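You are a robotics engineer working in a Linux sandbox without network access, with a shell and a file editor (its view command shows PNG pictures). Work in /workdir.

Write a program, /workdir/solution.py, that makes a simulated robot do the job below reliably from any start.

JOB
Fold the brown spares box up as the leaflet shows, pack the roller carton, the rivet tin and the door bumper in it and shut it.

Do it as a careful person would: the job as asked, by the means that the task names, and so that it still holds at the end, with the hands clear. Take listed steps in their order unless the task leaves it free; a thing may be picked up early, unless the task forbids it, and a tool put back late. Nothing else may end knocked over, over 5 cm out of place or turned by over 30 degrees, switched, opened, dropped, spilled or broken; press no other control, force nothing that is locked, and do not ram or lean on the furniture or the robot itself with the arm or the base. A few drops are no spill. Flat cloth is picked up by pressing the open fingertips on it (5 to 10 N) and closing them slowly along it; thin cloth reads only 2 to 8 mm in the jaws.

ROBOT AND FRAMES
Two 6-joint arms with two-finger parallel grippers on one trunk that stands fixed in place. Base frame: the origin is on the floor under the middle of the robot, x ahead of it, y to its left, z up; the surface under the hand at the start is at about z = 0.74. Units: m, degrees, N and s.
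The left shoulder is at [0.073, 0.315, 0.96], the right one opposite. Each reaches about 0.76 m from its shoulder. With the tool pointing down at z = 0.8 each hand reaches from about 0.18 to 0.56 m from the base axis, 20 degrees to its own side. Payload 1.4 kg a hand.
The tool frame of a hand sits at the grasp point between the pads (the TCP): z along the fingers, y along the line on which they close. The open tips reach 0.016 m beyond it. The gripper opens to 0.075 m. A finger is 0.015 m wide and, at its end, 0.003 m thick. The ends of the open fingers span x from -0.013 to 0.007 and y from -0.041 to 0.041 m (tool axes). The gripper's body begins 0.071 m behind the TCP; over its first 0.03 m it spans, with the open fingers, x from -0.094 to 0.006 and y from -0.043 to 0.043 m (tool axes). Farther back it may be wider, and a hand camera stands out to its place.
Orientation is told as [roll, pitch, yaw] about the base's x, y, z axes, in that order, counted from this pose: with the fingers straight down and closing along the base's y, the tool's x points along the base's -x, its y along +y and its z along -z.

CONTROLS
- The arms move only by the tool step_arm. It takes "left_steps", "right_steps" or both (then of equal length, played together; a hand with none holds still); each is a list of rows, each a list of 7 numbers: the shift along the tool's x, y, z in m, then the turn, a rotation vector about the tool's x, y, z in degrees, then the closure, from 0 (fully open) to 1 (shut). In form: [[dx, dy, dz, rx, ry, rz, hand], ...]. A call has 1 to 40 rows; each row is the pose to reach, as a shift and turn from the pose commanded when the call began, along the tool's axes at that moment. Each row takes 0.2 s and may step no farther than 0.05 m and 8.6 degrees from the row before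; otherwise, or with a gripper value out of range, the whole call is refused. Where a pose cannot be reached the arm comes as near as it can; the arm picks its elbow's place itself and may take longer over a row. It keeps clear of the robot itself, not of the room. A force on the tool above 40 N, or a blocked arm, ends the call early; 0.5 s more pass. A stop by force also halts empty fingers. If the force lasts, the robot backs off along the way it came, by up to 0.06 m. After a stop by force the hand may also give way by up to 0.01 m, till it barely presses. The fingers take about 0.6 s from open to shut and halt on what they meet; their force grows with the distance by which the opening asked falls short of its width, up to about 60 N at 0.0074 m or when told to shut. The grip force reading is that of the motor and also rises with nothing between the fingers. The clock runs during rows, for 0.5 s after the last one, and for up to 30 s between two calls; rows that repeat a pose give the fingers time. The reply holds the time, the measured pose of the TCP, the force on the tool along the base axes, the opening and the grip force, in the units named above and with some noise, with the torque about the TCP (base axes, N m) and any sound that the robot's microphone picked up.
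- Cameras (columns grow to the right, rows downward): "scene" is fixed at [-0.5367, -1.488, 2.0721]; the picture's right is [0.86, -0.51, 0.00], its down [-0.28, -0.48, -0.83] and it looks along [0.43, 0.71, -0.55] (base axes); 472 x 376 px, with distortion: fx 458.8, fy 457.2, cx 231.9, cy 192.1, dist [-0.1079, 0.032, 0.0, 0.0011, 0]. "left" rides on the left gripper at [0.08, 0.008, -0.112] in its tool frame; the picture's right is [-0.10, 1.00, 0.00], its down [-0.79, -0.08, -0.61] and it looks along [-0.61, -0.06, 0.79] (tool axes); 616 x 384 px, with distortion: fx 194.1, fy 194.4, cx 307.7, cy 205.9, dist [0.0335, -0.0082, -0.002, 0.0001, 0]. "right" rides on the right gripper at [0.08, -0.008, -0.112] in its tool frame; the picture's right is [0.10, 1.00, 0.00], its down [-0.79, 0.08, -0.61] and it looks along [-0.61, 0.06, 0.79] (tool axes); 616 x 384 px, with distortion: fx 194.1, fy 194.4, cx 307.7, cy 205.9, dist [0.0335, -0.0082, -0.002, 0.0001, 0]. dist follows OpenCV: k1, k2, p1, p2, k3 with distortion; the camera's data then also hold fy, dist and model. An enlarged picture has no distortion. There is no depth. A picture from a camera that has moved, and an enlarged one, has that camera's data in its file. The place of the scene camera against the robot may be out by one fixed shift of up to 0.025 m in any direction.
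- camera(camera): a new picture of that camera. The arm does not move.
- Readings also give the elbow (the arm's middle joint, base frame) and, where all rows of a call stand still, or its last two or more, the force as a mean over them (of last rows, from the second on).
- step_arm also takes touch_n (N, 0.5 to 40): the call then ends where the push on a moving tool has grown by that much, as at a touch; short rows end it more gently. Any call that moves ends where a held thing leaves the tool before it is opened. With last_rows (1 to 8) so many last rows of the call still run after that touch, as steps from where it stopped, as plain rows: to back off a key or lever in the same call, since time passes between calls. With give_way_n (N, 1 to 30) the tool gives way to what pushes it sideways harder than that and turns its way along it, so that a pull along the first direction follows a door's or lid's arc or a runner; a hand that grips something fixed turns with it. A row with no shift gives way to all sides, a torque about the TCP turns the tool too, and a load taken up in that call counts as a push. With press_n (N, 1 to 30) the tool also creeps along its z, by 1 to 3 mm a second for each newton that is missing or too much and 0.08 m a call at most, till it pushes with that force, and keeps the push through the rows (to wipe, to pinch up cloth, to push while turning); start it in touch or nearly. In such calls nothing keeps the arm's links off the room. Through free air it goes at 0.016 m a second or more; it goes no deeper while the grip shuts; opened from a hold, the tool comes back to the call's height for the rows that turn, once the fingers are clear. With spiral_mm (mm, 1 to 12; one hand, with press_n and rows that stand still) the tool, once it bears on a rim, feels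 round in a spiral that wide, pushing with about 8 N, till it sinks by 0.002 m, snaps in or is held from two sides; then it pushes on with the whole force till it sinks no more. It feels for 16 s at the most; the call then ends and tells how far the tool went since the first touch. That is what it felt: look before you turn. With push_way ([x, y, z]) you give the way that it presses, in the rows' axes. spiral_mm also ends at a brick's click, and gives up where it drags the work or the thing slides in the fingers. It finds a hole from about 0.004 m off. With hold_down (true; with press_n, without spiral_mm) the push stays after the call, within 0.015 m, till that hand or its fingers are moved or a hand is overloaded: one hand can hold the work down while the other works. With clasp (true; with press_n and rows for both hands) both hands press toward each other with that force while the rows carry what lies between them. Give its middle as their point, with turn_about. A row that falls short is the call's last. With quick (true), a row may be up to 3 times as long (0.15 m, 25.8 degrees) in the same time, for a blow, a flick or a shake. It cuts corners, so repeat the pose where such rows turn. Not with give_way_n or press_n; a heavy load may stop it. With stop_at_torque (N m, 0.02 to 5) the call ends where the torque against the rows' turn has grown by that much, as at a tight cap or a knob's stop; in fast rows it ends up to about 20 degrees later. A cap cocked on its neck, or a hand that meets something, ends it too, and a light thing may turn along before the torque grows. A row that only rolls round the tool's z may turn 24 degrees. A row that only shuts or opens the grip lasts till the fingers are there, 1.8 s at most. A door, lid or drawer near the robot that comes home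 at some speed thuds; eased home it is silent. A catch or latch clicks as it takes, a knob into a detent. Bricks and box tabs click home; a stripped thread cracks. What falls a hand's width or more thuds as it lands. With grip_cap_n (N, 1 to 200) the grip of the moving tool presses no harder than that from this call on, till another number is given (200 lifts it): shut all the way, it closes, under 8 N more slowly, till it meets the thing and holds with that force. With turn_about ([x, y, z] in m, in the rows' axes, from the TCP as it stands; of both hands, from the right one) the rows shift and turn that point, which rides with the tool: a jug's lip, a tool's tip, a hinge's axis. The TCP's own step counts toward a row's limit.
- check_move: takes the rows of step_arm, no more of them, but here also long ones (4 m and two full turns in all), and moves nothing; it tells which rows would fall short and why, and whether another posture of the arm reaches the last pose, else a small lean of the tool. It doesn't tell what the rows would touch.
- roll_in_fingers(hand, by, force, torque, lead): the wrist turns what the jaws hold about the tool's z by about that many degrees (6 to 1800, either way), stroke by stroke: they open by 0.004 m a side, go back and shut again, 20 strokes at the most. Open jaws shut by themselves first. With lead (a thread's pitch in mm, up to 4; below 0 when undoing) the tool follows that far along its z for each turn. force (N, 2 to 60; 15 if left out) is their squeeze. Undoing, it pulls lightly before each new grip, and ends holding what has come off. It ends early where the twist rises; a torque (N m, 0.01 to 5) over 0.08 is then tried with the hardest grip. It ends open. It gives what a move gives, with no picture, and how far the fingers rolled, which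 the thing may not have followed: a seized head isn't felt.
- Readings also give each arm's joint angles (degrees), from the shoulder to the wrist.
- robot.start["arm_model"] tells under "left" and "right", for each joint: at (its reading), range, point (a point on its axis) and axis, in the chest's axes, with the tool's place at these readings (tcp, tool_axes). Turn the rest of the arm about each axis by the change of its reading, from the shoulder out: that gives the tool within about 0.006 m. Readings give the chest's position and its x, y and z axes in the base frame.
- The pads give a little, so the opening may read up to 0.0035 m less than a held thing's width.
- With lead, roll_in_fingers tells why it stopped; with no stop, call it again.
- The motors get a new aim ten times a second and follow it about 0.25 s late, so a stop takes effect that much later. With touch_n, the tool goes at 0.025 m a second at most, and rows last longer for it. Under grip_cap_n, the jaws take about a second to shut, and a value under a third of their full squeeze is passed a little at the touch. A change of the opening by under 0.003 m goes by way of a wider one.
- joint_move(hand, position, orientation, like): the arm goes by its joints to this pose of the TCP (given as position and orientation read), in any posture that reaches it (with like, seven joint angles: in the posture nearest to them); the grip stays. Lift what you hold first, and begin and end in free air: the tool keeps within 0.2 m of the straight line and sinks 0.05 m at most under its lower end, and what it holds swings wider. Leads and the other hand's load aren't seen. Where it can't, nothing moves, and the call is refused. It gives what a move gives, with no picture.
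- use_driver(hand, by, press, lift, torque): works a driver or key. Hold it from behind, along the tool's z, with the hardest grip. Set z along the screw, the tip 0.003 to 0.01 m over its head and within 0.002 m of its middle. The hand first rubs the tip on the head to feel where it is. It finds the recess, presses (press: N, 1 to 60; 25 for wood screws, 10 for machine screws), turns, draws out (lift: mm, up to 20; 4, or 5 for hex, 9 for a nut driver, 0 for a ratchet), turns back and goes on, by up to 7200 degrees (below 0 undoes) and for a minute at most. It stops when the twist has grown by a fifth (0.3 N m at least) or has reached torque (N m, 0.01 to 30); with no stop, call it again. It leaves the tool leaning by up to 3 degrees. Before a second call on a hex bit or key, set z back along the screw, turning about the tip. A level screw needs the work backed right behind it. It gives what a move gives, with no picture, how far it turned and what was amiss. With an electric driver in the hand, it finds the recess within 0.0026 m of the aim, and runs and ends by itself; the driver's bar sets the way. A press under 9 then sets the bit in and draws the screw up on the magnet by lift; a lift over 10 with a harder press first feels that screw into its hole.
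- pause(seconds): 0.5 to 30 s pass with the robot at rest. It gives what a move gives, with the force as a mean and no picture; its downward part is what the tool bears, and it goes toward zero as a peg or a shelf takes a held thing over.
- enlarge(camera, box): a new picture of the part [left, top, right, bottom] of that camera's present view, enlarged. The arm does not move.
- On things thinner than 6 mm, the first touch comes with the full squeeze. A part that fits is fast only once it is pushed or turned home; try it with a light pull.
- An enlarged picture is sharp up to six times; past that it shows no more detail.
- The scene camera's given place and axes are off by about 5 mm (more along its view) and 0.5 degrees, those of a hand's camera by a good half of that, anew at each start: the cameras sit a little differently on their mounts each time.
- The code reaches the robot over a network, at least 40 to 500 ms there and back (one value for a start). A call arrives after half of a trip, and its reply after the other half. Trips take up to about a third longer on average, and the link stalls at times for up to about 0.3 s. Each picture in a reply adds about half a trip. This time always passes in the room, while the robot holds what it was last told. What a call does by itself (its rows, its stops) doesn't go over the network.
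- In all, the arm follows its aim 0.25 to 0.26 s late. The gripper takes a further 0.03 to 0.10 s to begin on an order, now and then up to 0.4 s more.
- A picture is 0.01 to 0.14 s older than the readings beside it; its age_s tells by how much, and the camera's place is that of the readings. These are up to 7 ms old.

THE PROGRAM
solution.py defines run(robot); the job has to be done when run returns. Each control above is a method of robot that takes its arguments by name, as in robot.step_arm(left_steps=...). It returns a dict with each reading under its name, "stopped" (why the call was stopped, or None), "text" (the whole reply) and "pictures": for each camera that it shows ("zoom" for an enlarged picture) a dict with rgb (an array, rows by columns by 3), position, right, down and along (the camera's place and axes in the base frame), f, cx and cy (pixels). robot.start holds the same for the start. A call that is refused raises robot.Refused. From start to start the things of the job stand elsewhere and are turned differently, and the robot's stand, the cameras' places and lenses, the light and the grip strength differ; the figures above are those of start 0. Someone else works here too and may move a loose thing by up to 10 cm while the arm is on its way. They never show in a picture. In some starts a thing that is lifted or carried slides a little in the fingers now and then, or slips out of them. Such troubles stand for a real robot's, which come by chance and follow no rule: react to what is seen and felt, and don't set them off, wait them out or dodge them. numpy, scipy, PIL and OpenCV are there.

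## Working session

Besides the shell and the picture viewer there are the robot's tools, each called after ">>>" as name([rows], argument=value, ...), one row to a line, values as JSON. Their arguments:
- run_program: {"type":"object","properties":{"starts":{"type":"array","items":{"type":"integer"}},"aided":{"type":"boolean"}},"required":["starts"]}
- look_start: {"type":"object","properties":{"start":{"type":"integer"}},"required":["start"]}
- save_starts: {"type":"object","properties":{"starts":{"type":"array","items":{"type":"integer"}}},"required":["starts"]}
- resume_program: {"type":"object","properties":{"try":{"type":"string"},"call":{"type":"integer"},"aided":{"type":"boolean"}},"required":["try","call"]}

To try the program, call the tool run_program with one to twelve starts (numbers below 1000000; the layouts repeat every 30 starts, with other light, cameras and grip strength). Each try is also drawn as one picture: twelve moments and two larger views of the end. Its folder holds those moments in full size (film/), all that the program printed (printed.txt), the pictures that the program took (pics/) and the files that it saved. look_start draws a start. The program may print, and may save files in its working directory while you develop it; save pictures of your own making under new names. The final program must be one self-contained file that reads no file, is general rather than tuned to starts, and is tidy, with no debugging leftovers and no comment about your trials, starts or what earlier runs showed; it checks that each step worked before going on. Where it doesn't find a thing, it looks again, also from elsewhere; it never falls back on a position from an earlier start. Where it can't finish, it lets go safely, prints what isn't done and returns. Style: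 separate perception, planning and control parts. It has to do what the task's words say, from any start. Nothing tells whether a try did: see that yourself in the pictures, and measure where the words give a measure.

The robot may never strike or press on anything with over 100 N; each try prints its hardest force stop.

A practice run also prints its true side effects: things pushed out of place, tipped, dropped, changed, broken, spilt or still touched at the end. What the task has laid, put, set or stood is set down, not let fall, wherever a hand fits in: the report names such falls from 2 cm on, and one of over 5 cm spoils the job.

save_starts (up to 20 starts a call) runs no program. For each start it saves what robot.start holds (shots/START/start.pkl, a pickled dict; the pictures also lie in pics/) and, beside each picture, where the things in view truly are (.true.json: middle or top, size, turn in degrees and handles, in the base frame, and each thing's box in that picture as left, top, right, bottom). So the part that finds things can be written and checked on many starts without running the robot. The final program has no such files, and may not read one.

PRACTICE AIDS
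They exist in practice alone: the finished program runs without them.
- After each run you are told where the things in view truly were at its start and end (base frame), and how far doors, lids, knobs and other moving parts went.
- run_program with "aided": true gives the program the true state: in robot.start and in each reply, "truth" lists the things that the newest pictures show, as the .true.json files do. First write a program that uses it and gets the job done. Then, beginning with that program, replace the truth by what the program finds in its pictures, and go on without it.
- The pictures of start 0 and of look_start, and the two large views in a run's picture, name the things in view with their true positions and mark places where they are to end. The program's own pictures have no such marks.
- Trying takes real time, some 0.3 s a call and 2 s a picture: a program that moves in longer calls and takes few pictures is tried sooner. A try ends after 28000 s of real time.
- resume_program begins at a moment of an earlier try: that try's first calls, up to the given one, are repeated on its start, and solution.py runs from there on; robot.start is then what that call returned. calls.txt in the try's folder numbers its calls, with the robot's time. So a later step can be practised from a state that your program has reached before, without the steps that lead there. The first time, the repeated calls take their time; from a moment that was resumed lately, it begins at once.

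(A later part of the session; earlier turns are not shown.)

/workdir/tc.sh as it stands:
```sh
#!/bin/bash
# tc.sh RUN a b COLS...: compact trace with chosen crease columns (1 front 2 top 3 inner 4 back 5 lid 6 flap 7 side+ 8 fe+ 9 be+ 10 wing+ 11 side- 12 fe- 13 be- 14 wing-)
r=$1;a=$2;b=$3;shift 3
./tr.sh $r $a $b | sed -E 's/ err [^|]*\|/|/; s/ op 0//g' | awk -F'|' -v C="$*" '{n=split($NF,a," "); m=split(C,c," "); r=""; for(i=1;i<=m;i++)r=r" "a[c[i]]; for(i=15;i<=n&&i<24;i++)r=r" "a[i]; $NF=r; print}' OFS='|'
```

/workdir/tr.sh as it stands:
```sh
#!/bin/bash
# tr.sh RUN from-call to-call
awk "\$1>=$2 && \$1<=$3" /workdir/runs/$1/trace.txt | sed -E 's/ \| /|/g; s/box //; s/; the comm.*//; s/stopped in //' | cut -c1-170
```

```bash
cd /workdir && cat src/d_moves.py
```

```text
from d_plan import *  # build: drop

# ======================================================================================
# Planning: the moves. Each is a list of phases in the box's frame, and begins with a phase
# of one step in free air. Places are in mm here.
# ======================================================================================

TIP_CORNERS = mm(*[(x, y, 0) for x in (6, -5) for y in (-2, 2)])
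WIDTH = {"inner": 49.7, "side": 52.5, "flap": 45.0}


def tip_at(place, turn):
    """The tool's pose with the fingertips over a place and about as low as it."""
    return pose(mm(*place) - turn @ TIP - Z * 0.7 * (TIP_CORNERS @ turn[2]).min(), turn)


def touch_down(at, opening, weight):
    """Steps that land softly on at(0), coming from at(height), and then bear down."""
    return [Step(at(12), opening, speed=0.08), Step(at(6), opening, speed=0.03),
            Step(at(0), opening, speed=0.016), Step(at(0), opening, -3 * Z, 0.016),
            Step(at(0), opening, -weight * Z, 0.04)]


def hold(spot, weight, turn):
    """Bear down on a panel that lies flat."""
    def at(height):
        return tip_at((*spot, BOARD / MM + height), turn)

    return [[Step(at(70))], touch_down(at, 0.0, weight)]


def pinch(crease, top, along, weight, turn):
    """Lift a flat edge: one finger stands inside the crease, the other one draws the edge up."""
    panel, width = PANELS[crease], WIDTH[crease.strip("+-")]
    inset = 11 if crease == "inner" else 14
    stand = panel.pivot / MM + np.abs(panel.axis) * along - panel.outward * inset + Z * 1.4
    wide, down = (inset + width + 9) * MM, -weight * Z

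    def at(angle, opening=None, height=0):
        span = panel.outward * (inset + width * cos(angle)) + Z * (width * sin(angle) - BOARD / MM)
        span = unit(span) * opening / MM if opening else span
        slope = heading([span @ panel.outward, span[2]])
        return tip_at(stand + span / 2 + Z * height, rot(panel.axis * slope) @ turn)

    catch = touch_down(lambda height: at(0, wide, height), wide, weight) + [Step(at(0), 0, down, 0.03, dwell=1)]
    lift = [Step(at(angle), 0, down, 0.05, {crease: angle}) for angle in np.linspace(0, top, 8)[1:]]
    leave = [Step(at(top, wide), wide, down, 0.03, dwell=0.2), Step(at(top, wide, 2), wide, speed=0.08),
             Step(at(top, wide, 20), wide), Step(at(0.3 * top, wide, 50), wide)]
    return [[Step(at(0, wide, 30), wide)], catch, lift[:-1] + [lift[-1].held_for(0.6)], leave]


def rest_angle(top):
    """The angle to which a crease springs back after it was held at this one."""
    return 0.63 * (top - 10)


def push_over(crease, start, top, along, force, opening, turn):
    """Fold a panel whose edge is off the table, and ease it back. An open hand uses its outer finger."""
    panel, width = PANELS[crease], WIDTH[crease.strip("+-")]
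    hinge = panel.pivot / MM + np.abs(panel.axis) * along
    taper, thickness = (0, 1.4) if opening else (10, 4.4)
    finger = heading([-turn[:, 2] @ panel.outward, -turn[2, 2]]) + taper
    to_middle = pose(-turn[:, 1] * np.sign(turn[:, 1] @ panel.outward) * opening / 2)

    def spoke(angle):
        return panel.outward * cos(angle) + Z * sin(angle)

    def at(angle, back=0, up=0):
        face = max(angle, finger)
        overlap = np.interp(angle - finger, [-25, 10], [np.clip(width * sin(start) - 2, 5, 12), 12])
        place = hinge + width * spoke(angle) - overlap * spoke(face) - thickness * spoke(face + 90)
        return to_middle @ tip_at(np.maximum(place, [-np.inf, -np.inf, 0.5]) + panel.outward * back + Z * up, turn)

    def push(angle):
        return (np.interp(angle - start, [0, 25], [0, force]) * spoke(angle + 90)
                - np.interp(angle - finger, [-70, -45, -15, 30], [6, 3.5, 1.5, 0]) * spoke(angle))

    rest = max(start, rest_angle(top))
    meet = [Step(at(start, 16, 8), opening), Step(at(start, 16), opening, speed=0.02),
            Step(at(start), opening, push(start), 0.03)]
    over = [Step(at(angle), opening, push(angle), 0.06, {crease: angle})
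            for angle in np.linspace(start, top, int(abs(top - start) / 8) + 2)]
    back = [Step(at(angle), opening, push(angle) * share, 0.08, {crease: angle})
            for angle, share in np.linspace((top, 1), (rest, 0), 7)[1:]]
    return [[Step(at(start, 16, 35), opening)], meet, over,
            back + [Step(at(rest, 10, up), opening, angles={crease: rest}) for up in (0, 45)]]


def ear_name(side, end):
    return ("front" if end > 0 else "back") + " ear" + "+-"[side < 0]


def on_ear(side, end, wall, ear, up=0):
    """The place at which an ear is gripped, and the angles of the two creases that carry it."""
    name = ear_name(side, end)
    angles = {name: ear, PANELS[name].parent: wall}
    return apply(fold(angles)[name], mm(side * (119 + up), end * 114, 1.4)) / MM, angles


def twist(step, start, top, slack):
    """Take a small panel between the fingers and swing it in. The hand begins turned ahead by the slack."""
    rest = rest_angle(top) - 2
    swing = [step(angle, 1.5 + 0.6 * max(0, slack - angle))
             for angle in np.linspace(start, top, int(abs(top - start) / 7) + 2)]
    back = [step(angle, 1.5) for angle in np.linspace(top, rest, 6)]
    return [[step(start, 45, 50)], [step(start, 45)] + swing + [swing[-1].held_for(5)],
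            back + [step(rest, 30).held_for(0.2), step(rest, 30, 50)]]


def twist_ear(side, end, now, top, slack, turn):
    name = ear_name(side, end)

    def step(ear, opening, up=0):
        wall = np.interp(ear - now[name], [0, 20], [now[PANELS[name].parent], 80])
        place, angles = on_ear(side, end, wall, ear, up)
        turned = rot(Y * side * 10) @ rot(Z * side * end * max(ear, slack)) @ turn
        return Step(tip_at(place, turned), opening * MM, speed=0.08, angles=angles)

    return twist(step, now[name], top, slack)


def twist_wing(name, top, now, slack):
    """The wrist ends up tilted away from the wing's crease, so that the inner finger clears the lid."""
    side = PANELS[name].outward[0]

    def step(wing, opening, up=0):
        angles = {**now, "back": now["back"] + np.interp(wing - now[name], [0, 60], [0, 4])}
        tilt = np.interp(wing, [slack, top], [-13, 22 * side])
        turn = fold({**angles, name: max(wing, slack)})[name][:3, :3] @ rot(X * 90) @ attitude(90 - 90 * side, tilt)
        place = apply(fold({**angles, name: wing})[name], mm(side * 118, -238, 1.4))
        return Step(pose(place - turn @ (TIP + Z * up * MM), turn), opening * MM, speed=0.08, angles=FLAT)

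    return twist(step, now[name], top, slack)


def bear_on_ear(side, wall, ear, lean_x):
    """Grip a back ear and press it on the floor, which stands its side wall upright."""
    def step(wall, opening, up=0, weight=0, speed=0.08):
        place, angles = on_ear(side, -1, wall, ear)
        turn = rot(Y * side * (86 - wall)) @ attitude(side * (90 - ear), lean_x)
        return Step(tip_at(place + Z * up, turn), opening * MM, -weight * Z, speed, angles)

    return [[step(wall, 30, 50)],
            [step(wall, 30), step(wall, 0).held_for(0.6), step(92, 0, 0, 5, 0.03), step(92, 0, 0, 14, 0.05)],
            [step(92, 0, 0, 2, 0.1), step(92, 30), step(92, 30, 5)], [step(92, 30, 60)]]


# ---- Strokes across the front and back creases. A row holds the place (y, z) of one fingertip,
# the hand's lean towards +y, its opening and the force (y, z) that it exerts. Strokes run
# along the panels, so their clearances are reckoned as if the box were flat.

FLAT = dict.fromkeys(CREASES, 0.0)
FRONT, BACK = ("front", "top", "inner"), ("back", "lid", "flap")


def stroke(rows, finger, leans_x=(0, 0), parts=4, speed=0.05):
    """Steps from the first row on. The finger is 1 for the one towards +y, else -1."""
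    rows, steps = np.vstack([np.linspace(a, b, parts + 1)[1:] for a, b in zip(rows, rows[1:])] or rows), []
    for lean_x, (y, z, lean, opening, *push) in zip(np.linspace(*leans_x, len(rows)), rows):
        turn = attitude(0, lean_x, lean)
        place = mm(0, y, z) - turn @ (TIP + Y * finger * opening * MM / 2)
        steps.append(Step(pose(place, turn), opening * MM, (0, *push), speed, FLAT))
    return steps


def outside(panel, distance, **angles):
    """The place (y, z) on a panel's outer face at this distance from its crease."""
    flat = PANELS[panel].pivot * Y + PANELS[panel].outward * distance * MM
    return apply(fold(angles)[panel], flat)[1:] / MM


def on_inner(front, top, inner, distance):
    place = outside("inner", distance, front=front, top=top, inner=inner)
    return place + [2 * max(0, sin(front + top + inner)), 0]


def roll_front(angles):
    """Raise the front wall, roll the inner wall over it and lever its tabs into their slots."""
    now = np.array([angles["front"], angles["top"], angles["inner"]])

    def on(front, top, inner, distance):
        return on_inner(*np.maximum((front, top, inner), now), distance)

    def astride(y, z, lean, heel, *push):
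        return (y, z, lean, (heel - y) / cos(lean), *push)

    def squeezing(rows, parts):
        return [Step(step.tool, 0, step.push, step.speed, FLAT) for step in stroke(rows, -1, (-5, -5), parts)]

    upright = [(*on(70, 15, 15, 31), 25, 36, -2, -2), (*on(82, 16, 15, 31), 22, 36, -2, -1),
               astride(*on(91, 28, 26, 32), 15, 90, -2.9, -4.1), astride(*on(91, 42, 26, 32), 15, 90, -2.3, -4.7)]
    if now[0] < 20:
        edge = outside("inner", 50, **angles)
        y, z = edge[0] - 2, max(2.5, edge[1] - 10)
        entry = [(y + 13, z + 34, 42, 0, 0, 0), (y + 13, z + 6, 42, 0, 0, 0),
                 (y + 13, z, 42, 0, 0, 0), (y, z, 42, 0, -4.5, 0)]
        rising = [(*on(10, 12, 14, 46), 42, 0, -4.5, 1), (*on(30, 15, 15, 44), 38, 0, -3, 0.5),
                  (*on(55, 15, 15, 43), 30, 36, -2, 0)]
    else:
        y, z = on(0, 0, 0, 31)
        entry = [(y + 25, z + 35, 30, 20, 0, 0), (y + 15, z + 8, 30, 20, 0, 0), (y, z, 30, 20, -1, 0)]
        rising = []
    over = [astride(*on(91, 62, 26, 33), 20, 86, -1.5, -5), astride(*on(91, 62, 26, 19), 25, 78, -4, -7),
            astride(*on(91, 66, 26, 19), 25, 80, -2, -7)]
    down = [astride(50, 45, 22, 80, -1.5, -9), astride(50, 38, 20, 80, -1.5, -10),
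            astride(49, 26, 12, 79, -1.5, -7), astride(48, 14, 3, 79, -1, -4), astride(48, 8, 0, 79, 0, -2.5)]
    shut, levered = (67.5, 7, 0, 10.4, 0, -4), (67.5, 7, -9, 14, 0, -9)
    return [stroke(entry[:1], -1),
            stroke(entry[:2], -1, parts=1, speed=0.1) + stroke(entry[1:], -1, parts=1, speed=0.025)
            + stroke(entry[-1:] + rising + upright, -1),
            stroke(upright[-1:] + over, -1), stroke(over[-1:] + down, -1, (0, -5)),
            squeezing([shut], 1) + squeezing([shut, levered], 12) + squeezing([levered, shut], 5)
            + stroke([shut, (67.5, 7, 0, 11, 0, -1.5)], -1, (-5, -5), 1) * 6,
            stroke([(67, 7, 0, 12, 0, -1.5), (52, 9, 0, 42, 0, 0), (52, 90, 0, 42, 0, 0)], -1, (-5, -5))]


def steer_flap(goal, rest, now, grip):
    """Grip the lid's flap and lead it to a goal, then ease it to rest. These are angles of BACK."""
    (along, tilt), flattest = grip, 31

    def step(angles, opening=0, away=0, up=0, speed=0.1):
        slope, angles = sum(angles), dict(zip(BACK, angles))
        turn = rot(X * (90 - slope)) @ attitude(0, -tilt)
        rise = np.clip(2 * (slope - flattest), 0, slope)
        place = mm(along, *outside("flap", 24, **angles)) + mm(0, -away * cos(rise), away * sin(rise) + up)
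        return Step(pose(place - turn @ (TIP - Y * BOARD / 2), turn), opening * MM, speed=speed, angles=angles)

    start, wide = np.array([now[crease] for crease in BACK]), 44
    if start[0] + start[1] < 4:
        start, wide = np.maximum(start, [1, 0, 0]), 27
    start[2] += max(0, flattest - start.sum())
    catch = [step(start, wide, 38, 8), step(start, wide, 38, speed=0.02), step(start, wide, speed=0.04),
             step(start).held_for(0.8)]
    lead = [step(angles) for angles in np.linspace(start, goal, 17)[1:]]
    ease = [step(angles) for angles in np.linspace(goal, rest, 9)[1:]]
    return [[step(start, wide, 45, 25)], catch, lead + [lead[-1].held_for(5)],
            ease + [step(rest, 27).held_for(0.4), step(rest, 27, 55)]]


# ---- Shutting. The hand at the back brings the lid down. The hand at the front backs up the
# front wall, tucks the flap in behind it and presses the lid home. Their steps match one by one.

AJAR = 55  # where the lid is told to stand while the flap swings over the front wall


def in_step(front, back):
    return {"left": stroke(front, -1, (-8, -8), 5, 0.07), "right": stroke(back, 1, (-8, -8), 5, 0.07)}


def on_lid(back, lid, distance, lean, opening, force=None):
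    """A row that pushes the lid from behind, somewhat downward so that the box does not tip."""
    force = force or min(200 / distance, np.interp(lid, [7, 12], [1.7, 9]))
    slope = back + lid
    return (*outside("lid", distance, back=back, lid=lid), lean, opening,
            force * (sin(slope) + 0.35 * cos(slope)), force * (cos(slope) - 0.35 * sin(slope)))


def astride_lid(lid, *push, gap=0):
    """A row with one finger on the lid and the other one behind the back wall."""
    place = outside("lid", 42, back=90, lid=lid)
    span = place - [-78 - gap, 42]
    return (*place, -heading(span), np.hypot(*span), *push)


LID_AJAR = (115, 140, 45, 0, 0, 0), astride_lid(AJAR, 1, -4.5, gap=3)
LID_TUCKED = (100, 115, 42, 0, 0, 0), astride_lid(76, 1.5, -4.5)


def swing_lid(angles):
    def swung(back, lid, *rest):
        return on_lid(max(back, angles["back"]), np.clip(angles["lid"], lid, 58), *rest)

    y, z = outside("lid", 48, **angles)
    slope = angles["back"] + angles["lid"]
    swing = [swung(70, 20, 47, -48, 15, 1.6), swung(90, 30, 45, -45, 45), swung(90, 48, 43, -42, 50),
             astride_lid(AJAR, 1.5, -4.5, gap=3)]
    lean, behind = (np.interp(slope, [30, 60], ends) for ends in ([-68, -55], [85, 36 * sin(slope)]))
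    back = [(y - behind, z - 25 * min(cos(slope), 0), lean, 0, 0, 0),
            *[(y, z, lean, 0, 0, 0)] * 2, *swing, *[LID_AJAR[1]] * 2]
    front = [(125, 80, 45, 0, 0, 0), (95, 43, 45, 0, 0, 0), (80, 43, 45, 0, 0, 0),
             *[(80, 43, 45, 0, -0.9 * row[4], 0) for row in swing], (125, 55, 50, 0, 0, 0), LID_AJAR[0]]
    return in_step(front[:1], back[:1]), in_step(front, back)


def tuck_flap(rest):
    """The finger comes down along the lid's own arc, sticks to the flap and then steers both."""
    def on_flap(lid, flap, force):
        y, z = outside("flap", 33, back=89, lid=lid + 1, flap=flap)
        return y + 1, z, 45, 0, force * cos(lid + flap), -force * sin(lid + flap)

    front = [on_flap(50, rest, 0), on_flap(59, rest + 3, 0), on_flap(65, rest + 14, 1), on_flap(66, 92, 2.2),
             on_flap(66, 108, 3.2), on_flap(71, 105, 3.2), on_flap(75, 101, 3)]
    back = [LID_AJAR[1], LID_AJAR[1], astride_lid(AJAR + 2, 1.5, -4), astride_lid(AJAR + 5, 3, -3.5),
            astride_lid(AJAR + 7, 4, -3.5), astride_lid(68, 4, -3.5), astride_lid(76, 3.8, -4)]
    y, z = front[-1][:2]
    return (in_step([LID_AJAR[0], *front], [LID_AJAR[1], *back]),
            in_step([front[-1], (y + 18, z + 8, 45, 0, 0, 0), LID_TUCKED[0]], [back[-1], *[LID_TUCKED[1]] * 2]))


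def over_lid():
    """Where the hands begin if the flap is in already."""
    return in_step([LID_TUCKED[0]], [(-55, 95, -32, 52, 0, 0)])


def press_lid():
    pressing, clear = (48, 54, 25, 0, -1, -8), (-70, 120, -25, 60, 0, 0)
    down = in_step([LID_TUCKED[0], (45, 105, 25, 0, 0, 0), (47, 66, 25, 0, 0, -1), (48, 56, 25, 0, 0, -2), pressing],
                   [LID_TUCKED[1], LID_TUCKED[1], astride_lid(84, 2, -4), astride_lid(88, 2, -4), astride_lid(88, 3.5, -4)])
    away = in_step([pressing, *[(48, 54, 25, 0, 0, -6)] * 2, (48, 57, 25, 0, 0, 0), (60, 130, 25, 0, 0, 0)],
                   [astride_lid(88, 3.5, -4), astride_lid(88, 0, 0), clear, clear, clear])
    return down, away


# ---- Carrying things

def grasps(thing):
    """Poses of the tool in a thing's frame, each with the width gripped and how unsure it is."""
    if thing.is_round:
        ways = itertools.product([0], (0, -15, -28, -38, -45), range(0, 360, 15))
    else:
        ways = [*itertools.product([0], (0, -15, 15, -30), (0, 180)),
                *itertools.product([0], (0, -15, -30), (90, 270) * bool(thing.size[0] < 63 * MM)),
                *itertools.product((10, -10, 18, -18), (0, -20), (0, 180))]
    for roll, tilt, azimuth in ways:
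        turn = rot(Z * azimuth) @ attitude(0, tilt, roll)
        middle = Z * (thing.size[2] / 2 + 2 * MM)
        width = thing.size[1 - azimuth // 90 % 2]
        unsure = (0.2 * abs(tilt) + 1.5 * abs(roll)) * MM + 0.3 * (width - thing.size[1])
        yield pose(middle - turn @ mm(-3, 0, 8), turn), width, unsure


def carry(world, thing, goal, grasp, width):
    """Take a thing to the goal, no higher above the table than it has to be."""
    def step(frame, height, opening, speed=0.1, **rest):
        return Step(inverse(world.box) @ pose(Z * height * MM) @ frame @ grasp, opening, speed=speed, **rest)

    def clear(frame, height):
        frame = pose(Z * height * MM) @ frame
        balls = np.vstack([thing.balls(frame), hand_balls(frame @ grasp, width)])
        return min([gap_to_box(world.box, world.angles, balls)]
                   + [other.gaps(balls).min() for other in world.others(thing)]) > 12 * MM

    count = int(np.linalg.norm((goal - thing.frame)[:3, 3]) / 0.03) + 5
    frames = [blend(thing.frame, goal, share) for share in np.linspace(0, 1, count)]
    heights = [next((height for height in (14, 40, 75) if clear(frame, height)), 90) for frame in frames]
    heights = [max(heights[max(k - 1, 0):k + 2]) for k in range(count)]
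    wide, ajar = min(width + 26 * MM, FULL_OPENING), min(width + 10 * MM, FULL_OPENING)
    return [[step(thing.frame, max(heights[0], 55), FULL_OPENING)],
            [step(thing.frame, 25, wide), step(thing.frame, 0, wide, 0.04, dwell=0.2),
             step(thing.frame, 0, 0, dwell=1)],
            [step(thing.frame, 8, 0, 0.04)] + [step(*place, 0) for place in zip(frames, heights)],
            [step(goal, 14, 0, 0.06), step(goal, 0, 0, 0.016), step(goal, 0, 0, 0.016, push=-1.5 * Z, dwell=0.4)],
            [step(goal, 0, 0), step(goal, 0, ajar, dwell=0.6), step(goal, 30, ajar, 0.06), step(goal, 80, ajar)]]


def plan_carry(world, hand, thing, goals, like=None):
    """A roomy way to take a thing to one of the goals. A grasp like the given pose is preferred."""
    def room(tool, opening):
        rooms = Posture.at(world, hand, Step(tool, opening)).rooms(touching=True, handled=thing)
        return min(*rooms.values(), 20 * MM)

    takings, options = [], []
    for grasp, width, unsure in grasps(thing):
        taking = room(thing.frame @ grasp, min(width + 26 * MM, FULL_OPENING))
        unsure += 0 if like is None else 0.1 * MM * difference(like, thing.frame @ grasp)[1]
        takings += [(taking - unsure, grasp, width)] * bool(taking > 0)
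    for merit, grasp, width in sorted(takings, key=lambda option: -option[0])[:16]:
        for rank, goal in enumerate(goals):
            leaving = room(goal @ grasp, width + 10 * MM)
            options += [(merit + leaving - 2 * MM * rank / len(goals), goal, grasp, width)] * bool(leaving > 0)
    options.sort(key=lambda option: -option[0])
    job = Job(hand, lambda option: carry(world, thing, *option[1:]), options[:20], thing)
    return choose_moves(world, job, wanted=3 * MM)[0]


WORK_ZONE = mm([(-178, -335, 0), (178, 140, 50)], [(-100, 0, 0), (100, 196, 50)], [(-25, -400, 0), (55, 240, 50)])


def work_zone_gaps(start, goal, balls):
    """To all that the box sweeps on its way to the goal, and to the room for folding it there."""
    swept = [(blend(start, goal, share), block) for share in np.linspace(0, 1, 5) for block in PANEL_BLOCKS]
    flat = balls * [1, 1, 0, 1] + [0, 0, TABLE_Z, 0]
    return np.min([gaps_to_block(carried(inverse(frame), flat), block)
                   for frame, block in swept + [(goal, block) for block in WORK_ZONE]], 0)


def from_left_arm(frame):
    return np.linalg.norm(frame[:2, 3] - ARM_BASE["left"][:2])


def parking_places(world, thing, workplace):
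    """Places for a thing near the left hand and out of the way, the roomiest first."""
    room = world.room
    frames = [pose([x, y, TABLE_Z], rot(Z * yaw)) for x in np.arange(0.27, 0.62, 0.015)
              for y in np.arange(0.1, 0.45, 0.015) for yaw in (0, 90)]
    balls = np.array([thing.balls(frame) for frame in frames])
    flat = balls.reshape(-1, 4)
    gaps = [work_zone_gaps(world.box, workplace, flat) - 7 * MM, room.gaps(flat) - 50 * MM,
            flat[:, 0] - room.near - 5 * MM, room.left - flat[:, 1] - 12 * MM]
    gaps += [other.gaps(flat) - 15 * MM for other in world.others(thing)]
    reach = np.array([from_left_arm(frame) for frame in frames])
    merits = np.minimum(np.min(gaps, 0).reshape(balls.shape[:2]).min(1), 30 * MM) - 0.6 * (reach - 0.36) ** 2 - (reach > 0.53)
    return [frames[k] @ pose(rotation=rot(Z * yaw)) for k in np.argsort(-merits)[:3]
            for yaw in (range(0, 360, 60) if thing.is_round else (0, 180))]


def handover_places(world):
    """A place on the flat blank that both hands reach."""
    spot = np.clip(apply(inverse(world.box), [0.35, 0, 0]), mm(-50, -220, 2.8), mm(50, 130, 2.8))
    return [world.box @ pose(spot, rot(Z * yaw)) for yaw in (0, 180, 45, 225, 90, 270)]


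def packing_places(world, thing):
    return [world.box @ pose(thing.slot, rot(Z * yaw)) for yaw in range(0, 360, 15 if thing.is_round else 180)]
```

```bash
cd /workdir && cat src/d_plan.py && ./tc.sh 079_start89 100 160 7 8 9
```

```text
from c_things import *  # build: drop

# ======================================================================================
# Planning: attitudes of the hands, clearances and free ways
# ======================================================================================


def attitude(azimuth, lean_x=0.0, lean_y=0.0):
    """Fingers down with their slanted edge towards the azimuth; the wrist leans to +x and +y."""
    return rot(Y * lean_x) @ rot(-X * lean_y) @ rot(Z * azimuth) @ DOWN


def attitudes(liked, leeway=(20, 10, 10)):
    """Attitudes (azimuth, lean to x, lean to y) around a liked one, the nearest first."""
    shares = [(0, -0.5, 0.5, -1, 1) if spare else (0,) for spare in leeway]
    shares = sorted(itertools.product(*shares), key=np.linalg.norm)
    return [attitude(*angles) for angles in np.array(liked) + np.array(shares) * leeway]


class Step:
    """A pose of a hand, with its opening, the force it exerts and the creases' angles by then."""

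    def __init__(self, tool, opening=0.0, push=(0, 0, 0), speed=0.1, angles=None, dwell=0.0):
        self.tool, self.opening, self.speed, self.dwell = tool, opening, speed, dwell
        self.push, self.angles = np.asarray(push, float), angles or {}

    def within(self, frame):
        return Step(frame @ self.tool, self.opening, frame[:3, :3] @ self.push, self.speed,
                    self.angles, self.dwell)

    def held_for(self, seconds):
        return Step(self.tool, self.opening, self.push, self.speed, self.angles, seconds)


def pushing(hand, joints, push):
    """The joint aims at which the soft arm exerts this force."""
    if not push.any():
        return joints
    return joints + tip_jacobian(hand, joints) @ push / JOINT_STIFFNESS * (1 + GEAR_GIVE)


def told_balls(hand, joints):
    """The parts that the robot keeps apart, where it takes them to be."""
    return np.vstack([carried(forward(hand, joints), BODY_BALLS), arm_balls(hand, joints)])


def gap_to_box(box, angles, balls):
    """The gap to the panels that do not lie flat on the table."""
    frames = fold(angles)
    return min([gaps_to_block(carried(inverse(box @ frames[name]), balls), block).min()
                for name, block in zip(PANELS, PANEL_BLOCKS) if raised(name, frames[name])] + [1.0])


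class Posture:
    """An arm's shape, both where it truly is and where its controller takes it to be."""

    def __init__(self, world, hand, joints, opening, push=np.zeros(3)):
        self.world, self.joints = world, joints
        self.aim = pushing(hand, joints, push)
        self.true = np.vstack([hand_balls(world.tool(hand, joints), opening),
                               arm_balls(hand, joints)])
        self.told = told_balls(hand, self.aim)
        self.told_hand = hand_balls(forward(hand, self.aim), opening, camera=False)

    @classmethod
    def at(cls, world, hand, step):
        return cls(world, hand, world.joints_for(hand, step.tool), step.opening, step.push)

    def rooms(self, box=None, angles=None, touching=False, handled=None):
        """How much is to spare in each respect. While touching, the fingertips do not count."""
        world = self.world
        balls = self.true[self.true[:, 3] > 7 * MM] if touching else self.true
        bonus = 8 * MM * touching
        others = world.others(handled)
        return {"joints": min(spare_travel(self.joints), spare_travel(self.aim)),
                "platform": min(gaps_to_block(b, PLATFORM).min() for b in (self.true, self.told_hand)) - 6 * MM,
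                "table": (balls[:, 2] - balls[:, 3]).min() - TABLE_Z + bonus,
                "box": gap_to_box(world.box if box is None else box,
                                  {**world.angles, **(angles or {})}, balls) + bonus,
                "things": min([thing.gaps(self.true).min() for thing in others] + [1.0]) + bonus,
                "room": world.room.gaps(self.true).min() if world.room else 1.0}

    def gap_to(self, other):
        return min(gap_between(self.true, other.true), gap_between(self.told, other.told)) - 10 * MM


class Job:
    """What a hand is to do: a move for each of some variants, the best liked one first.

    A move is a list of phases, and a phase is a list of steps in the box's frame.
    """

    def __init__(self, hand, move_for, variants, handled=None):
        self.hand, self.move_for, self.variants, self.handled = hand, move_for, variants, handled

    def options(self, world, boxes):
        for variant in self.variants:
            move = self.move_for(variant)
            steps = sum(move, [])
            steps = steps[::max(2, len(steps) // 12)] + [phase[-1] for phase in move]
            room, postures = np.inf, []
            for box in boxes:
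                postures.append([])
                for step in itertools.takewhile(lambda _: room > -10 * MM, steps):
                    postures[-1].append(Posture.at(world, self.hand, step.within(box)))
                    room = min(room, *postures[-1][-1].rooms(box, step.angles, True, self.handled).values())
            yield room, move, postures


def choose_moves(world, *jobs, boxes=None, wanted=14 * MM):
    """For one job or two, the best liked moves that leave the wanted room, or else the most."""
    seen = [[], [] if len(jobs) == 2 else [(np.inf, None, [])]]
    best, choice = -3 * MM, None
    for options in itertools.zip_longest(*(job.options(world, boxes or [world.box]) for job in jobs)):
        for k, option in enumerate(options):
            if option is None or option[0] <= best:
                continue
            seen[k].append(option)
            for partner in seen[1 - k]:
                room = min(option[0], partner[0])
                for a, b in itertools.chain(*map(itertools.product, option[2], partner[2])):
                    room = min(room, a.gap_to(b)) if room > best else room
                if room > best + 2 * MM * bool(choice):
                    best, choice = room, [option[1], partner[1]][::1 - 2 * k]
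        if best >= wanted:
            break
    world.chosen = choice, best  # build: drop
    if not choice:
        raise Trouble("the hands have no room to work")
    return choice[:len(jobs)]


def find_way(world, hand, start, goal, opening, other, apart):
    """Joint angles that lead through free air to a goal so far apart from the other arm, or None."""
    def room(joints):
        posture = Posture(world, hand, joints, opening)
        return np.array([*posture.rooms().values(), posture.gap_to(other)])

    if room(goal)[-1] < apart:
        return None
    ends = [(joints, room(joints) - 2 * MM) for joints in (start, goal)]

    def clear(joints):
        aways = [(np.abs(joints - end).max() * MM, spare) for end, spare in ends]
        needed = [np.maximum(spare + 0.3 * away, np.minimum(spare + 1.2 * away, 4 * MM)) for away, spare in aways]
        return (room(joints) > np.minimum(np.minimum(*needed), mm(4, 12, 25, 20, 20, 20, 15))).all()

    def passes(a, b):
        count = int(np.abs((b - a) * [1, 1, 1, 0.6, 0.5, 0.3]).max() / 2.5) + 1
        shares = sorted(np.arange(1, count) / count, key=lambda share: abs(share - 0.5))
        return all(clear(a + (b - a) * share) for share in shares)

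    def stops(joints):
        tool = world.tool(hand, joints)
        aside = np.sign(ARM_BASE[hand][1]) * Y
        shifts = [Z * 0.05, Z * 0.12, (Z + aside) * 0.08, aside * 0.1, Z * 0.2, (Z + aside) * 0.16]
        return [world.joints_for(hand, pose(shift) @ tool) for shift in shifts]

    random = np.random.default_rng(0)
    fixed = [stop for pair in zip(stops(start), stops(goal)) for stop in pair] + [REST[hand]]
    drawn = [start + (goal - start) * random.uniform() + random.normal(0, 20, 6) for _ in range(120)]
    if passes(start, goal):
        return [goal]
    trees = [[[start]], [[goal]]]
    for stop in filter(clear, fixed + drawn):
        ways = [next((way + [stop] for way in tree[:8] if passes(way[-1], stop)), None)
                for tree in trees]
        if all(ways):
            return ways[0][1:] + ways[1][-2::-1]
        for tree, way in zip(trees, ways):
            tree += [way] if way else []
    return None


REST = {hand: backward(hand, pose([0.33, side * 0.3, 0.98], attitude(-side * 20)))
        for hand, side in zip(HANDS, (1, -1))}
101 l -38 324 224 op 75 ln -3|354 -26 -2| 0 0 0
102 r 114 -32 30 op 74 ln -6|354 -26 -2| 0 0 0
104 r 112 -31 6 op 67 ln -6|355 -26 -2| 0 0 0
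105 r 94 -34 11 op 28 ln -6|358 -25 -2| 0 0 0
106 r 110 -31 55 op 74 ln -6|358 -25 -2| 0 0 0
109 r 116 -29 32 op 74 ln -6|358 -25 -2| 0 0 0
111 r 112 -29 5 op 68 ln -6|360 -25 -2| 0 0 0
112 r 92 -32 11 op 27 ln -6|360 -25 -2| 0 0 0
113 r 113 -31 54 op 74 ln -6|360 -25 -2| 0 0 0
116 r 115 -30 31 op 74 ln -6|360 -25 -2| 0 0 0
118 r 111 -30 5 op 67 ln -6|361 -25 -2| 0 0 0
119 r 93 -32 11 op 31 ln -6|365 -24 -2| 0 0 1
120 r 110 -31 54 op 75 ln -6|366 -24 -2| 0 0 1
123 r 111 -31 55 ln -6|366 -24 -2| 0 0 1
124 r 2 -195 73 ln -10|366 -25 -2| 0 0 1
125 l -47 321 226 ln -2|366 -25 -2| 0 0 1
126 l 0 95 77 ln 15|366 -24 -2| 0 0 1
129 l -2 95 3 ln 15|r -2 -196 5 ln -10|366 -24 -2| 0 0 1
130 l -3 93 4 ln 15|r -2 -198 5 ln -9|355 -30 -2| 0 0 1
131 l -3 93 4 ln 15|r -2 -198 5 ln -10|353 -32 -2| 0 0 1
132 l -3 96 72 ln 14|r -3 -199 74 ln -10|353 -32 -2| 0 0 1
135 l -35 328 222 op 74 ln -3|353 -32 -2| 0 0 1
136 r 113 -28 31 op 75 ln -6|353 -32 -2| 0 0 1
138 r 111 -29 5 op 67 ln -6|354 -32 -2| 0 0 1
139 r 97 -30 13 op 39 ln -6|356 -31 -2| 1 0 1
140 r 109 -30 53 op 75 ln -6|357 -31 -2| 1 0 1
143 r 115 -28 32 op 75 ln -6|357 -31 -2| 1 0 1
145 r 112 -27 5 op 68 ln -6|359 -31 -2| 1 0 1
146 r 96 -29 12 op 35 ln -6|359 -31 -2| 0 0 1
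147 r 112 -30 53 op 75 ln -6|359 -31 -2| 0 0 1
150 r 115 -29 31 op 75 ln -6|359 -31 -2| 0 0 1
152 r 111 -29 4 op 68 ln -6|361 -31 -2| 1 0 1
153 r 93 -32 11 op 30 ln -6|364 -30 -2| 0 0 1
154 r 109 -31 54 op 75 ln -6|364 -30 -2| 0 0 1
157 r 106 -35 130 op 75 ln -6|364 -30 -2| 0 0 1
158 l -46 345 244 op 74 ln -0|364 -30 -2| 0 0 1
159 r -47 -315 245 op 75 ln 10|364 -30 -2| 0 0 1
```

```bash
cd /workdir && for s in 62 64 65 66 67 68 70 73 77 78 80 89; do n=$(grep -m1 "lifting the edge of the side+" runs/079_start$s/log.txt | awk '{print $(NF-1)}'); c=$(grep -c "^# lifting the edge of the side+" runs/079_start$s/log.txt); c2=$(grep -c "^# lifting the edge of the side-" runs/079_start$s/log.txt);c3=$(grep -c "^# lifting the edge of the flap" runs/079_start$s/log.txt);c4=$(grep -c "^# lifting the edge of the inner" runs/079_start$s/log.txt); echo "$s tries + $c - $c2 flap $c3 inner $c4: $(./tc.sh 079_start$s $n $((n+20)) 7 | grep -E ' r (1[01][0-9]|9[0-9]) -?[0-9]+ ([0-9]|1[0-9]|2[0-5]) op' | head -2 | tr '\n' ' ')"; done; cat t_pinch.py
```

```text
62 tries + 1 - 1 flap 1 inner 1: 97 r 116 -28 4 op 64 ln -6|377 -25 -2| 0 98 r 111 -29 15 op 61 ln -7|377 -25 -2| 27 
64 tries + 1 - 1 flap 1 inner 1: 88 r 114 -29 4 op 65 ln -8|371 -24 0| 0 89 r 115 -31 16 op 53 ln -9|369 -24 0| 26 
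65 tries + 1 - 1 flap 1 inner 1: 102 r 112 -30 3 op 68 ln -5|375 -16 -2| 0 103 r 112 -31 15 op 55 ln -6|374 -16 -2| 9 
66 tries + 1 - 1 flap 1 inner 1: 93 r 112 -28 4 op 66 ln -6|369 -22 -0| 0 94 r 113 -28 15 op 55 ln -8|368 -23 -1| 25 
67 tries + 1 - 1 flap 1 inner 1: 87 r 115 -28 3 op 68 ln -8|380 -8 -2| 0 88 r 113 -28 15 op 57 ln -9|379 -9 -2| 27 
68 tries + 1 - 3 flap 1 inner 1: 102 r 115 -30 6 op 64 ln -6|370 -30 -3| 0 103 r 118 -30 18 op 52 ln -7|370 -30 -3| 25 
70 tries + 2 - 1 flap 1 inner 1: 87 r 113 -29 4 op 65 ln -6|360 -15 -2| 0 88 r 110 -29 12 op 34 ln -7|358 -14 -2| 8 
73 tries + 1 - 1 flap 1 inner 1: 98 r 112 -26 2 op 65 ln -7|366 -14 -1| 0 99 r 113 -26 14 op 54 ln -8|364 -14 -1| 25 
77 tries + 1 - 1 flap 1 inner 1: 112 r 114 -30 5 op 66 ln -6|354 -19 0| 0 113 r 111 -32 17 op 63 ln -6|354 -19 0| 28 
78 tries + 2 - 1 flap 1 inner 1: 116 r 114 -29 3 op 67 ln -5|370 -20 1| 0 117 r 94 -30 10 op 28 ln -7|372 -20 1| 0 
80 tries + 1 - 1 flap 1 inner 1: 91 r 113 -29 4 op 68 ln -8|377 -20 -4| 0 92 r 110 -28 15 op 48 ln -9|376 -20 -4| 8 
89 tries + 6 - 0 flap 0 inner 1: 104 r 112 -31 6 op 67 ln -6|355 -26 -2| 0 105 r 94 -34 11 op 28 ln -6|358 -25 -2| 0 
import glob,re,sys
for d in sorted(sum([glob.glob(f'runs/{r}_*') for r in sys.argv[2:]],[])):
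    L=open(d+'/log.txt').read();T=[l for l in open(d+'/trace.txt')];X=open(d+'/texts.txt').read()
    for m in re.finditer(r'# lifting the edge of the (\S+) (\d+)',L):
        if not re.match(sys.argv[1],m[1]):continue
        col={'inner':2,'flap':5,'side+':6,'wing+':9,'side-':10,'wing-':13}[m[1]]
        rows=[l for l in T if int(l.split()[0])>int(m[2])]
        k=next(i for i,l in enumerate(rows) if re.match(r'\d+ [lr] \S+ \S+ (2[6-9]|3\d) op (6[5-9]|7\d) ln \S+ \| box',l))
        ang=[int(l.split('|')[-1].split()[col]) for l in rows[k:k+4]]
        if ang[2]<20 or d.endswith('t20'):print(d[5:8],d[14:],m[1],rows[k].split('box')[1].split()[0],*[' '.join(l.split('|')[0].split()[2:7])+f' a{a};' for l,a in zip(rows[k:k+3],ang)],re.search(rf'--- {rows[k+1].split()[0]} .*?{"right" if " r " in rows[k] else "left"}_wrist_force: (.*?)\n',X,re.S)[1])
```

```bash
cd /workdir && cat src/e_control.py
```

```text
from d_moves import *  # build: drop
import re
from contextlib import suppress

# ======================================================================================
# Control
# ======================================================================================

ROW = 0.2
ROWS_A_CALL = 40
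FULL_SQUEEZE = 200
SLIDING_FRICTION = 0.5
CUT_SHORT = r".*(?:out of reach|commanded pose is now).*"


class Arm:
    """Turns true tool poses into rows for one arm, and keeps track of what it was told."""

    def __init__(self, hand, world, reading):
        self.hand, self.world = hand, world
        self.queue = []
        self.closure = 0.0
        self.squeeze = self.told_squeeze = FULL_SQUEEZE
        self.read(reading)
        self.restart()

    def read(self, reading):
        turn = Rotation.from_euler("xyz", reading[self.hand + "_orientation"], degrees=True)
        self.reading = pose(reading[self.hand + "_position"], turn.as_matrix() @ DOWN)
        self.joints = backward(self.hand, self.reading)
        self.opening = reading[self.hand + "_opening"]

    def restart(self):
        """Take up the command from where the arm stands."""
        self.told, self.aim_joints, self.lead = self.reading, self.joints, np.zeros(6)
        self.push = np.zeros(3)
        self.queue.clear()

    @property
    def strain(self):
        """How far a load holds each joint off its aim."""
        return backward(self.hand, self.told) - self.lead * JOINT_FRICTION - self.joints

    @property
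    def links(self):
        """The joint angles behind the gears, which give under a load."""
        return self.joints - self.strain * GEAR_GIVE

    @property
    def exerted(self):
        softness = tip_jacobian(self.hand, self.joints) / JOINT_STIFFNESS[:, None]
        return np.linalg.lstsq(softness, self.strain, rcond=None)[0]

    @property
    def tool(self):
        return self.world.tool(self.hand, self.links)

    @property
    def lag(self):
        """From the fingertips to where they are meant to be."""
        return apply(self.aim, TIP) - apply(self.tool, TIP)

    @property
    def aim(self):
        return self.world.tool(self.hand, self.aim_joints)

    def confirm(self, tolerance, complaint):
        """Make sure that the fingertips have got to where they are meant to be."""
        self.world.lagged(self, complaint)  # build: drop
        if np.linalg.norm(self.lag) > tolerance:
            raise Trouble(complaint)

    def _add(self, joints):
        if joint_margin(joints) < -3:
            raise Trouble(f"the {self.hand} arm cannot reach that far")
        self.lead = np.clip(self.lead + (joints - self.aim_joints) / 0.12, -1, 1)
        self.aim_joints = joints
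        led = pushing(self.hand, joints, self.push) + self.lead * JOINT_FRICTION
        led = np.clip(led, *(JOINT_LIMITS + [0.5, -0.5]).T)
        last, target = self.queue[-1][0] if self.queue else self.told, forward(self.hand, led)
        count = self._rows(last, target, 0.048, 8.3)
        self.queue += [(blend(last, target, (i + 1) / count), self.closure, self.push)
                       for i in range(count)]

    @staticmethod
    def _rows(a, b, shift, turn):
        change = inverse(a) @ b
        return max(1, int(np.ceil(max(np.linalg.norm(change[:3, 3]) / shift,
                                      np.linalg.norm(rotvec(change)) / turn))))

    def line(self, tool, speed=0.15, push=(0, 0, 0)):
        """Go straight to a pose; push is the force that the tips are to exert there."""
        start, old, new = self.aim, self.push, np.asarray(push, float)
        count = self._rows(start, pose((new - old) * 2 * MM) @ tool, speed * ROW, 7.0)
        for i in range(count):
            self.push = old + (new - old) * (i + 1) / count
            self._add(self.world.joints_for(self.hand, blend(start, tool, (i + 1) / count)))
        return self

    def swing(self, joints):
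        """Go by the joints, through free air."""
        start = self.aim_joints
        count = int(np.abs(joints - start).max() / 7) + 1
        for i in range(count):
            self._add(start + (joints - start) * (i + 1) / count)
        return self

    def follow(self, steps):
        for step in steps:
            self.open(step.opening).line(step.tool, step.speed, step.push).wait(round(step.dwell / ROW))
        return self

    def lift(self, height, way=Z):
        """Stop pushing, then draw back."""
        return self.line(self.aim, 0.1).line(pose(unit(way) * height) @ self.aim, 0.1)

    def catch_up(self):
        """Push a little more or less, so that the fingertips get to where they are meant to be."""
        way = unit(self.push)
        return self.line(self.aim, 0.03, self.push + way * np.clip(250 * self.lag @ way, -1, 1))

    def brace(self, worker, weight):
        """Keep bearing down, and meet the other hand's queued sideways push row by row."""
        for _, _, push in worker.queue[len(self.queue):]:
            self.push = np.append(-0.3 * push[:2], -weight)
            self._add(self.aim_joints)
        return self

    def wait(self, rows=1):
        for _ in range(rows):
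            self._add(self.aim_joints)
        return self

    def open(self, width):
        self.closure = float(np.clip(1 - width / FULL_OPENING, 0, 1))
        return self

    def rows(self, count):
        """The next rows of the queue; the last one is repeated if there are too few."""
        self.queue += self.queue[-1:] * (count - len(self.queue))
        changes = [(inverse(self.told) @ target, closure) for target, closure, _ in self.queue[:count]]
        return [[*map(float, change[:3, 3]), *map(float, rotvec(change)), closure]
                for change, closure in changes]

    def played(self, count):
        self.told, self.queue = self.queue[count - 1][0], self.queue[count:]


class Mirror:
    """The robot with left and right exchanged, in its controls, its readings and its pictures."""

    FLIP = np.array([1, -1, 1])

    def __init__(self, robot):
        self.robot, self.Refused = robot, robot.Refused
        self.start = self._readings(robot.pause(seconds=0.5))

    def _readings(self, reply):
        signs = {"_position": self.FLIP, "_orientation": -self.FLIP, "_opening": 1}
        return {**reply, **{other_hand(hand) + key: np.multiply(reply[hand + key], sign)
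                            for hand in HANDS for key, sign in signs.items()}}

    def step_arm(self, **arguments):
        signs = [*self.FLIP, *-self.FLIP, 1]
        steps = {other_hand(hand) + "_steps": np.multiply(arguments.pop(hand + "_steps"), signs).tolist()
                 for hand in HANDS if hand + "_steps" in arguments}
        return self._readings(self.robot.step_arm(**steps, **arguments))

    def joint_move(self, hand, position, orientation):
        return self._readings(self.robot.joint_move(hand=other_hand(hand), position=(self.FLIP * position).tolist(),
                                                    orientation=(-self.FLIP * orientation).tolist()))

    def camera(self, camera):
        real = self.robot.camera(camera=other_hand(camera))["pictures"][other_hand(camera)]
        rgb = np.asarray(real["rgb"])[:, ::-1]
        picture = {**real, **{key: self.FLIP * real[key] for key in ("position", "down", "along")},
                   "right": -self.FLIP * real["right"], "rgb": rgb, "cx": rgb.shape[1] - 1 - real["cx"],
                   "dist": np.multiply(real["dist"], [1, 1, 1, -1, 1])}
        return {"pictures": {camera: picture}}


class Rig:
    """The robot: plays what the arms have queued and takes pictures."""

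    def __init__(self, robot, world):
        self.robot, self.world = robot, world
        self.arms = {hand: Arm(hand, world, robot.start) for hand in HANDS}
        self.text = ""

    def use_mirror(self):
        """From now on work in the mirror image of the room."""
        flip = pose(rotation=np.diag(Mirror.FLIP))
        told = {other_hand(hand): flip @ arm.told @ flip for hand, arm in self.arms.items()}
        self.robot = Mirror(self.robot)
        for hand, arm in self.arms.items():
            arm.read(self.robot.start)
            arm.restart()
            arm.told = told[hand]

    def follow(self, **steps):
        """Queue steps in the box's frame. Two hands keep in step with each other."""
        for pair in zip(*steps.values()):
            arms = [self.arms[hand].follow([step.within(self.world.box)]) for hand, step in zip(steps, pair)]
            for arm in arms:
                arm.wait(max(len(other.queue) for other in arms) - len(arm.queue))
        return self

    def play(self, carrying=False):
        self.text = ""
        while any(arm.queue for arm in self.arms.values()):
            busy = [arm for arm in self.arms.values() if arm.queue]
            count = min(ROWS_A_CALL, max(len(arm.queue) for arm in busy))
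            arguments = {arm.hand + "_steps": arm.rows(count) for arm in busy}
            if any(arm.squeeze != arm.told_squeeze for arm in busy):
                arguments["grip_cap_n"] = min(arm.squeeze for arm in busy)
                for arm in busy:
                    arm.squeeze = arm.told_squeeze = arguments["grip_cap_n"]
            reply = self._call("step_arm", **arguments)
            why = reply["stopped"] or "".join(re.findall(CUT_SHORT, reply["text"]))
            if why and (carrying or "left the tool" not in why):
                for arm in self.arms.values():
                    arm.restart()
                self.retell()
                raise Trouble(f"a move was cut short ({why})")
            for arm in busy:
                arm.played(min(map(int, re.findall(r"row (\d+)", why) + [count])))
            if why:
                print("   resumed after", why)  # build: drop
                self.retell()

    def retell(self):
        """Make sure that the arms' commands are the ones on record. A stop resets both."""
        def tell(arm):
            turn = Rotation.from_matrix(arm.told[:3, :3] @ DOWN).as_euler("xyz", degrees=True)
            return self._call("joint_move", hand=arm.hand, position=arm.told[:3, 3].tolist(),
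                              orientation=turn.tolist())

        pressing_first = sorted(self.arms.values(), key=lambda arm: arm.push[2])
        for _ in range(5):
            if not any(tell(arm)["stopped"] for arm in pressing_first):
                return

    def _call(self, control, **arguments):
        try:
            reply = getattr(self.robot, control)(**arguments)
        except self.robot.Refused as refusal:
            raise Trouble(f"{control} was refused ({refusal})") from refusal
        self.text += reply["text"]
        for arm in self.arms.values():
            arm.read(reply)
        return reply

    def travel(self, **steps):
        """Take one hand or both through free air to the poses of these steps."""
        goals = [(hand, self.world.joints_for(hand, step.tool), step.opening)
                 for hand, step in steps.items()]
        orders = list(itertools.permutations(goals))
        if len(goals) == 2:
            orders += [((b[0], REST[b[0]], b[2]), a, b) for a, b in orders]
        for order in orders:
            ways = self._ways(order)
            if ways:
                for (hand, goal, opening), way in zip(order, ways):
                    arm = self.arms[hand]
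                    arm.squeeze = FULL_SQUEEZE
                    if opening < arm.opening - 3 * MM:
                        arm.open(opening).wait(2)
                        self.play()
                    if np.abs(goal - arm.aim_joints).max() > 0.5 or opening > arm.opening + 3 * MM:
                        for joints in way:
                            arm.open(opening).swing(joints)
                        self.play()
                    if np.abs(arm.strain).max() > 2:
                        print("   strain", arm.strain)  # build: drop
                        self.retell()
                return
        raise Trouble("there is no free way for the hands")

    def _ways(self, order):
        state = {hand: (arm.aim_joints, arm.opening, arm.push) for hand, arm in self.arms.items()}
        ways = []
        for hand, goal, opening in order:
            start = state.pop(hand)[0]
            (other, stance), = state.items()
            last = len(ways) == len(order) - 1
            ways.append(find_way(self.world, hand, start, goal, opening,
                                 Posture(self.world, other, *stance), -4 * MM if last else 12 * MM))
            if ways[-1] is None:
                return None
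            state[hand] = (goal, opening, np.zeros(3))
        return ways

    def stand_by(self, **moves):
        """Take the hands to the beginnings of these moves, and out of the way if they have none."""
        self.travel(**{hand: moves[hand][0][0].within(self.world.box) if hand in moves
                       else Step(self.world.tool(hand, REST[hand]), FULL_OPENING)
                       for hand in sorted(HANDS, key=moves.__contains__)})

    def get_ready(self, *jobs):
        moves = choose_moves(self.world, *jobs)
        self.stand_by(**{job.hand: move for job, move in zip(jobs, moves)})
        return moves

    def push_along(self, arm, steps, weight):
        """Follow steps against a resistance, never far ahead of the fingertips and harder where they stall.

        The other hand bears down with this weight meanwhile.
        """
        steps = [step.within(self.world.box) for step in steps]
        places = np.array([apply(step.tool, TIP) for step in steps])
        ways = [unit(way) for way in np.gradient(places, axis=0)]
        told = reached = extra = 0
        while told < len(steps) - 1:
            ahead = np.clip(reached + 4, told, len(steps) - 1)
            extra = extra + 1 if ahead == told else extra * (0.5 if ahead > told + 1 else 1)
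            if extra > 5:
                raise Trouble("the panel does not give way")
            for k in range(told, ahead + 1):
                arm.line(steps[k].tool, steps[k].speed, steps[k].push + extra * ways[reached])
            self.arms[other_hand(arm.hand)].brace(arm, weight)
            self.play()
            told, reached = ahead, np.linalg.norm(places - apply(arm.tool, TIP), axis=1).argmin()

    def slide(self, start, goal):
        """With both hands bearing down on the box, slide it over the table."""
        def tips():
            return [apply(arm.tool, TIP) * [1, 1, 0] for arm in self.arms.values()]

        def span(a, b):
            return pose((a + b) / 2, rot(Z * heading(b - a)))

        def to_go(tool):
            return apply(goal @ tool, TIP) - apply(self.world.box @ tool, TIP)

        held = {arm: inverse(start) @ arm.aim for arm in self.arms.values()}
        grip, (shift, turn) = inverse(span(*tips())) @ start, difference(start, goal)
        for arm, tool in held.items():
            arm.line(arm.aim, 0.02, arm.push - SLIDING_FRICTION * arm.push[2] * unit(to_go(tool)))
        for share in np.linspace(0, 1, int(max(shift / (7 * MM), turn / 2)) + 2)[1:]:
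            for arm, tool in held.items():
                arm.line(blend(start, goal, share) @ tool, push=arm.push)
        for rounds_left in (2, 1, 0):
            self.play()
            self.world.place_box(span(*tips()) @ grip)
            if rounds_left and max(np.linalg.norm(to_go(tool)) for tool in held.values()) > 4 * MM:
                for arm, tool in held.items():
                    arm.line(arm.aim, 0.01, arm.push + np.clip(220 * to_go(tool), -2.5, 2.5))

    def set_down(self, arm):
        """Lower what a hand holds until it rests on something."""
        with suppress(Trouble):
            while arm.opening > 15 * MM and arm.aim[2, 3] > TABLE_Z + 20 * MM and arm.exerted[2] > -4:
                arm.line(pose(-8 * MM * Z) @ arm.aim, 0.02)
                self.play(carrying=True)

    def let_go(self):
        """Open the fingers a little and draw the hands back from whatever they touch."""
        for arm in sorted(self.arms.values(), key=lambda arm: -arm.tool[2, 3]):
            for way in (Z - arm.tool[:3, 2], Z, -arm.tool[:3, 2]):
                with suppress(Trouble):
                    arm.queue.clear()
                    if arm.tool[2, 3] < TABLE_Z + 0.2:
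                        arm.open(arm.opening + 15 * MM).line(arm.aim).wait(4).lift(0.08, way)
                        self.play()
                    break

    def view(self, hand):
        picture = self.robot.camera(camera=hand)["pictures"][hand]
        arms = {arm.hand: (arm.links, arm.opening) for arm in self.arms.values()}
        return View(picture, hand, arms, self.world.cast[hand])
```

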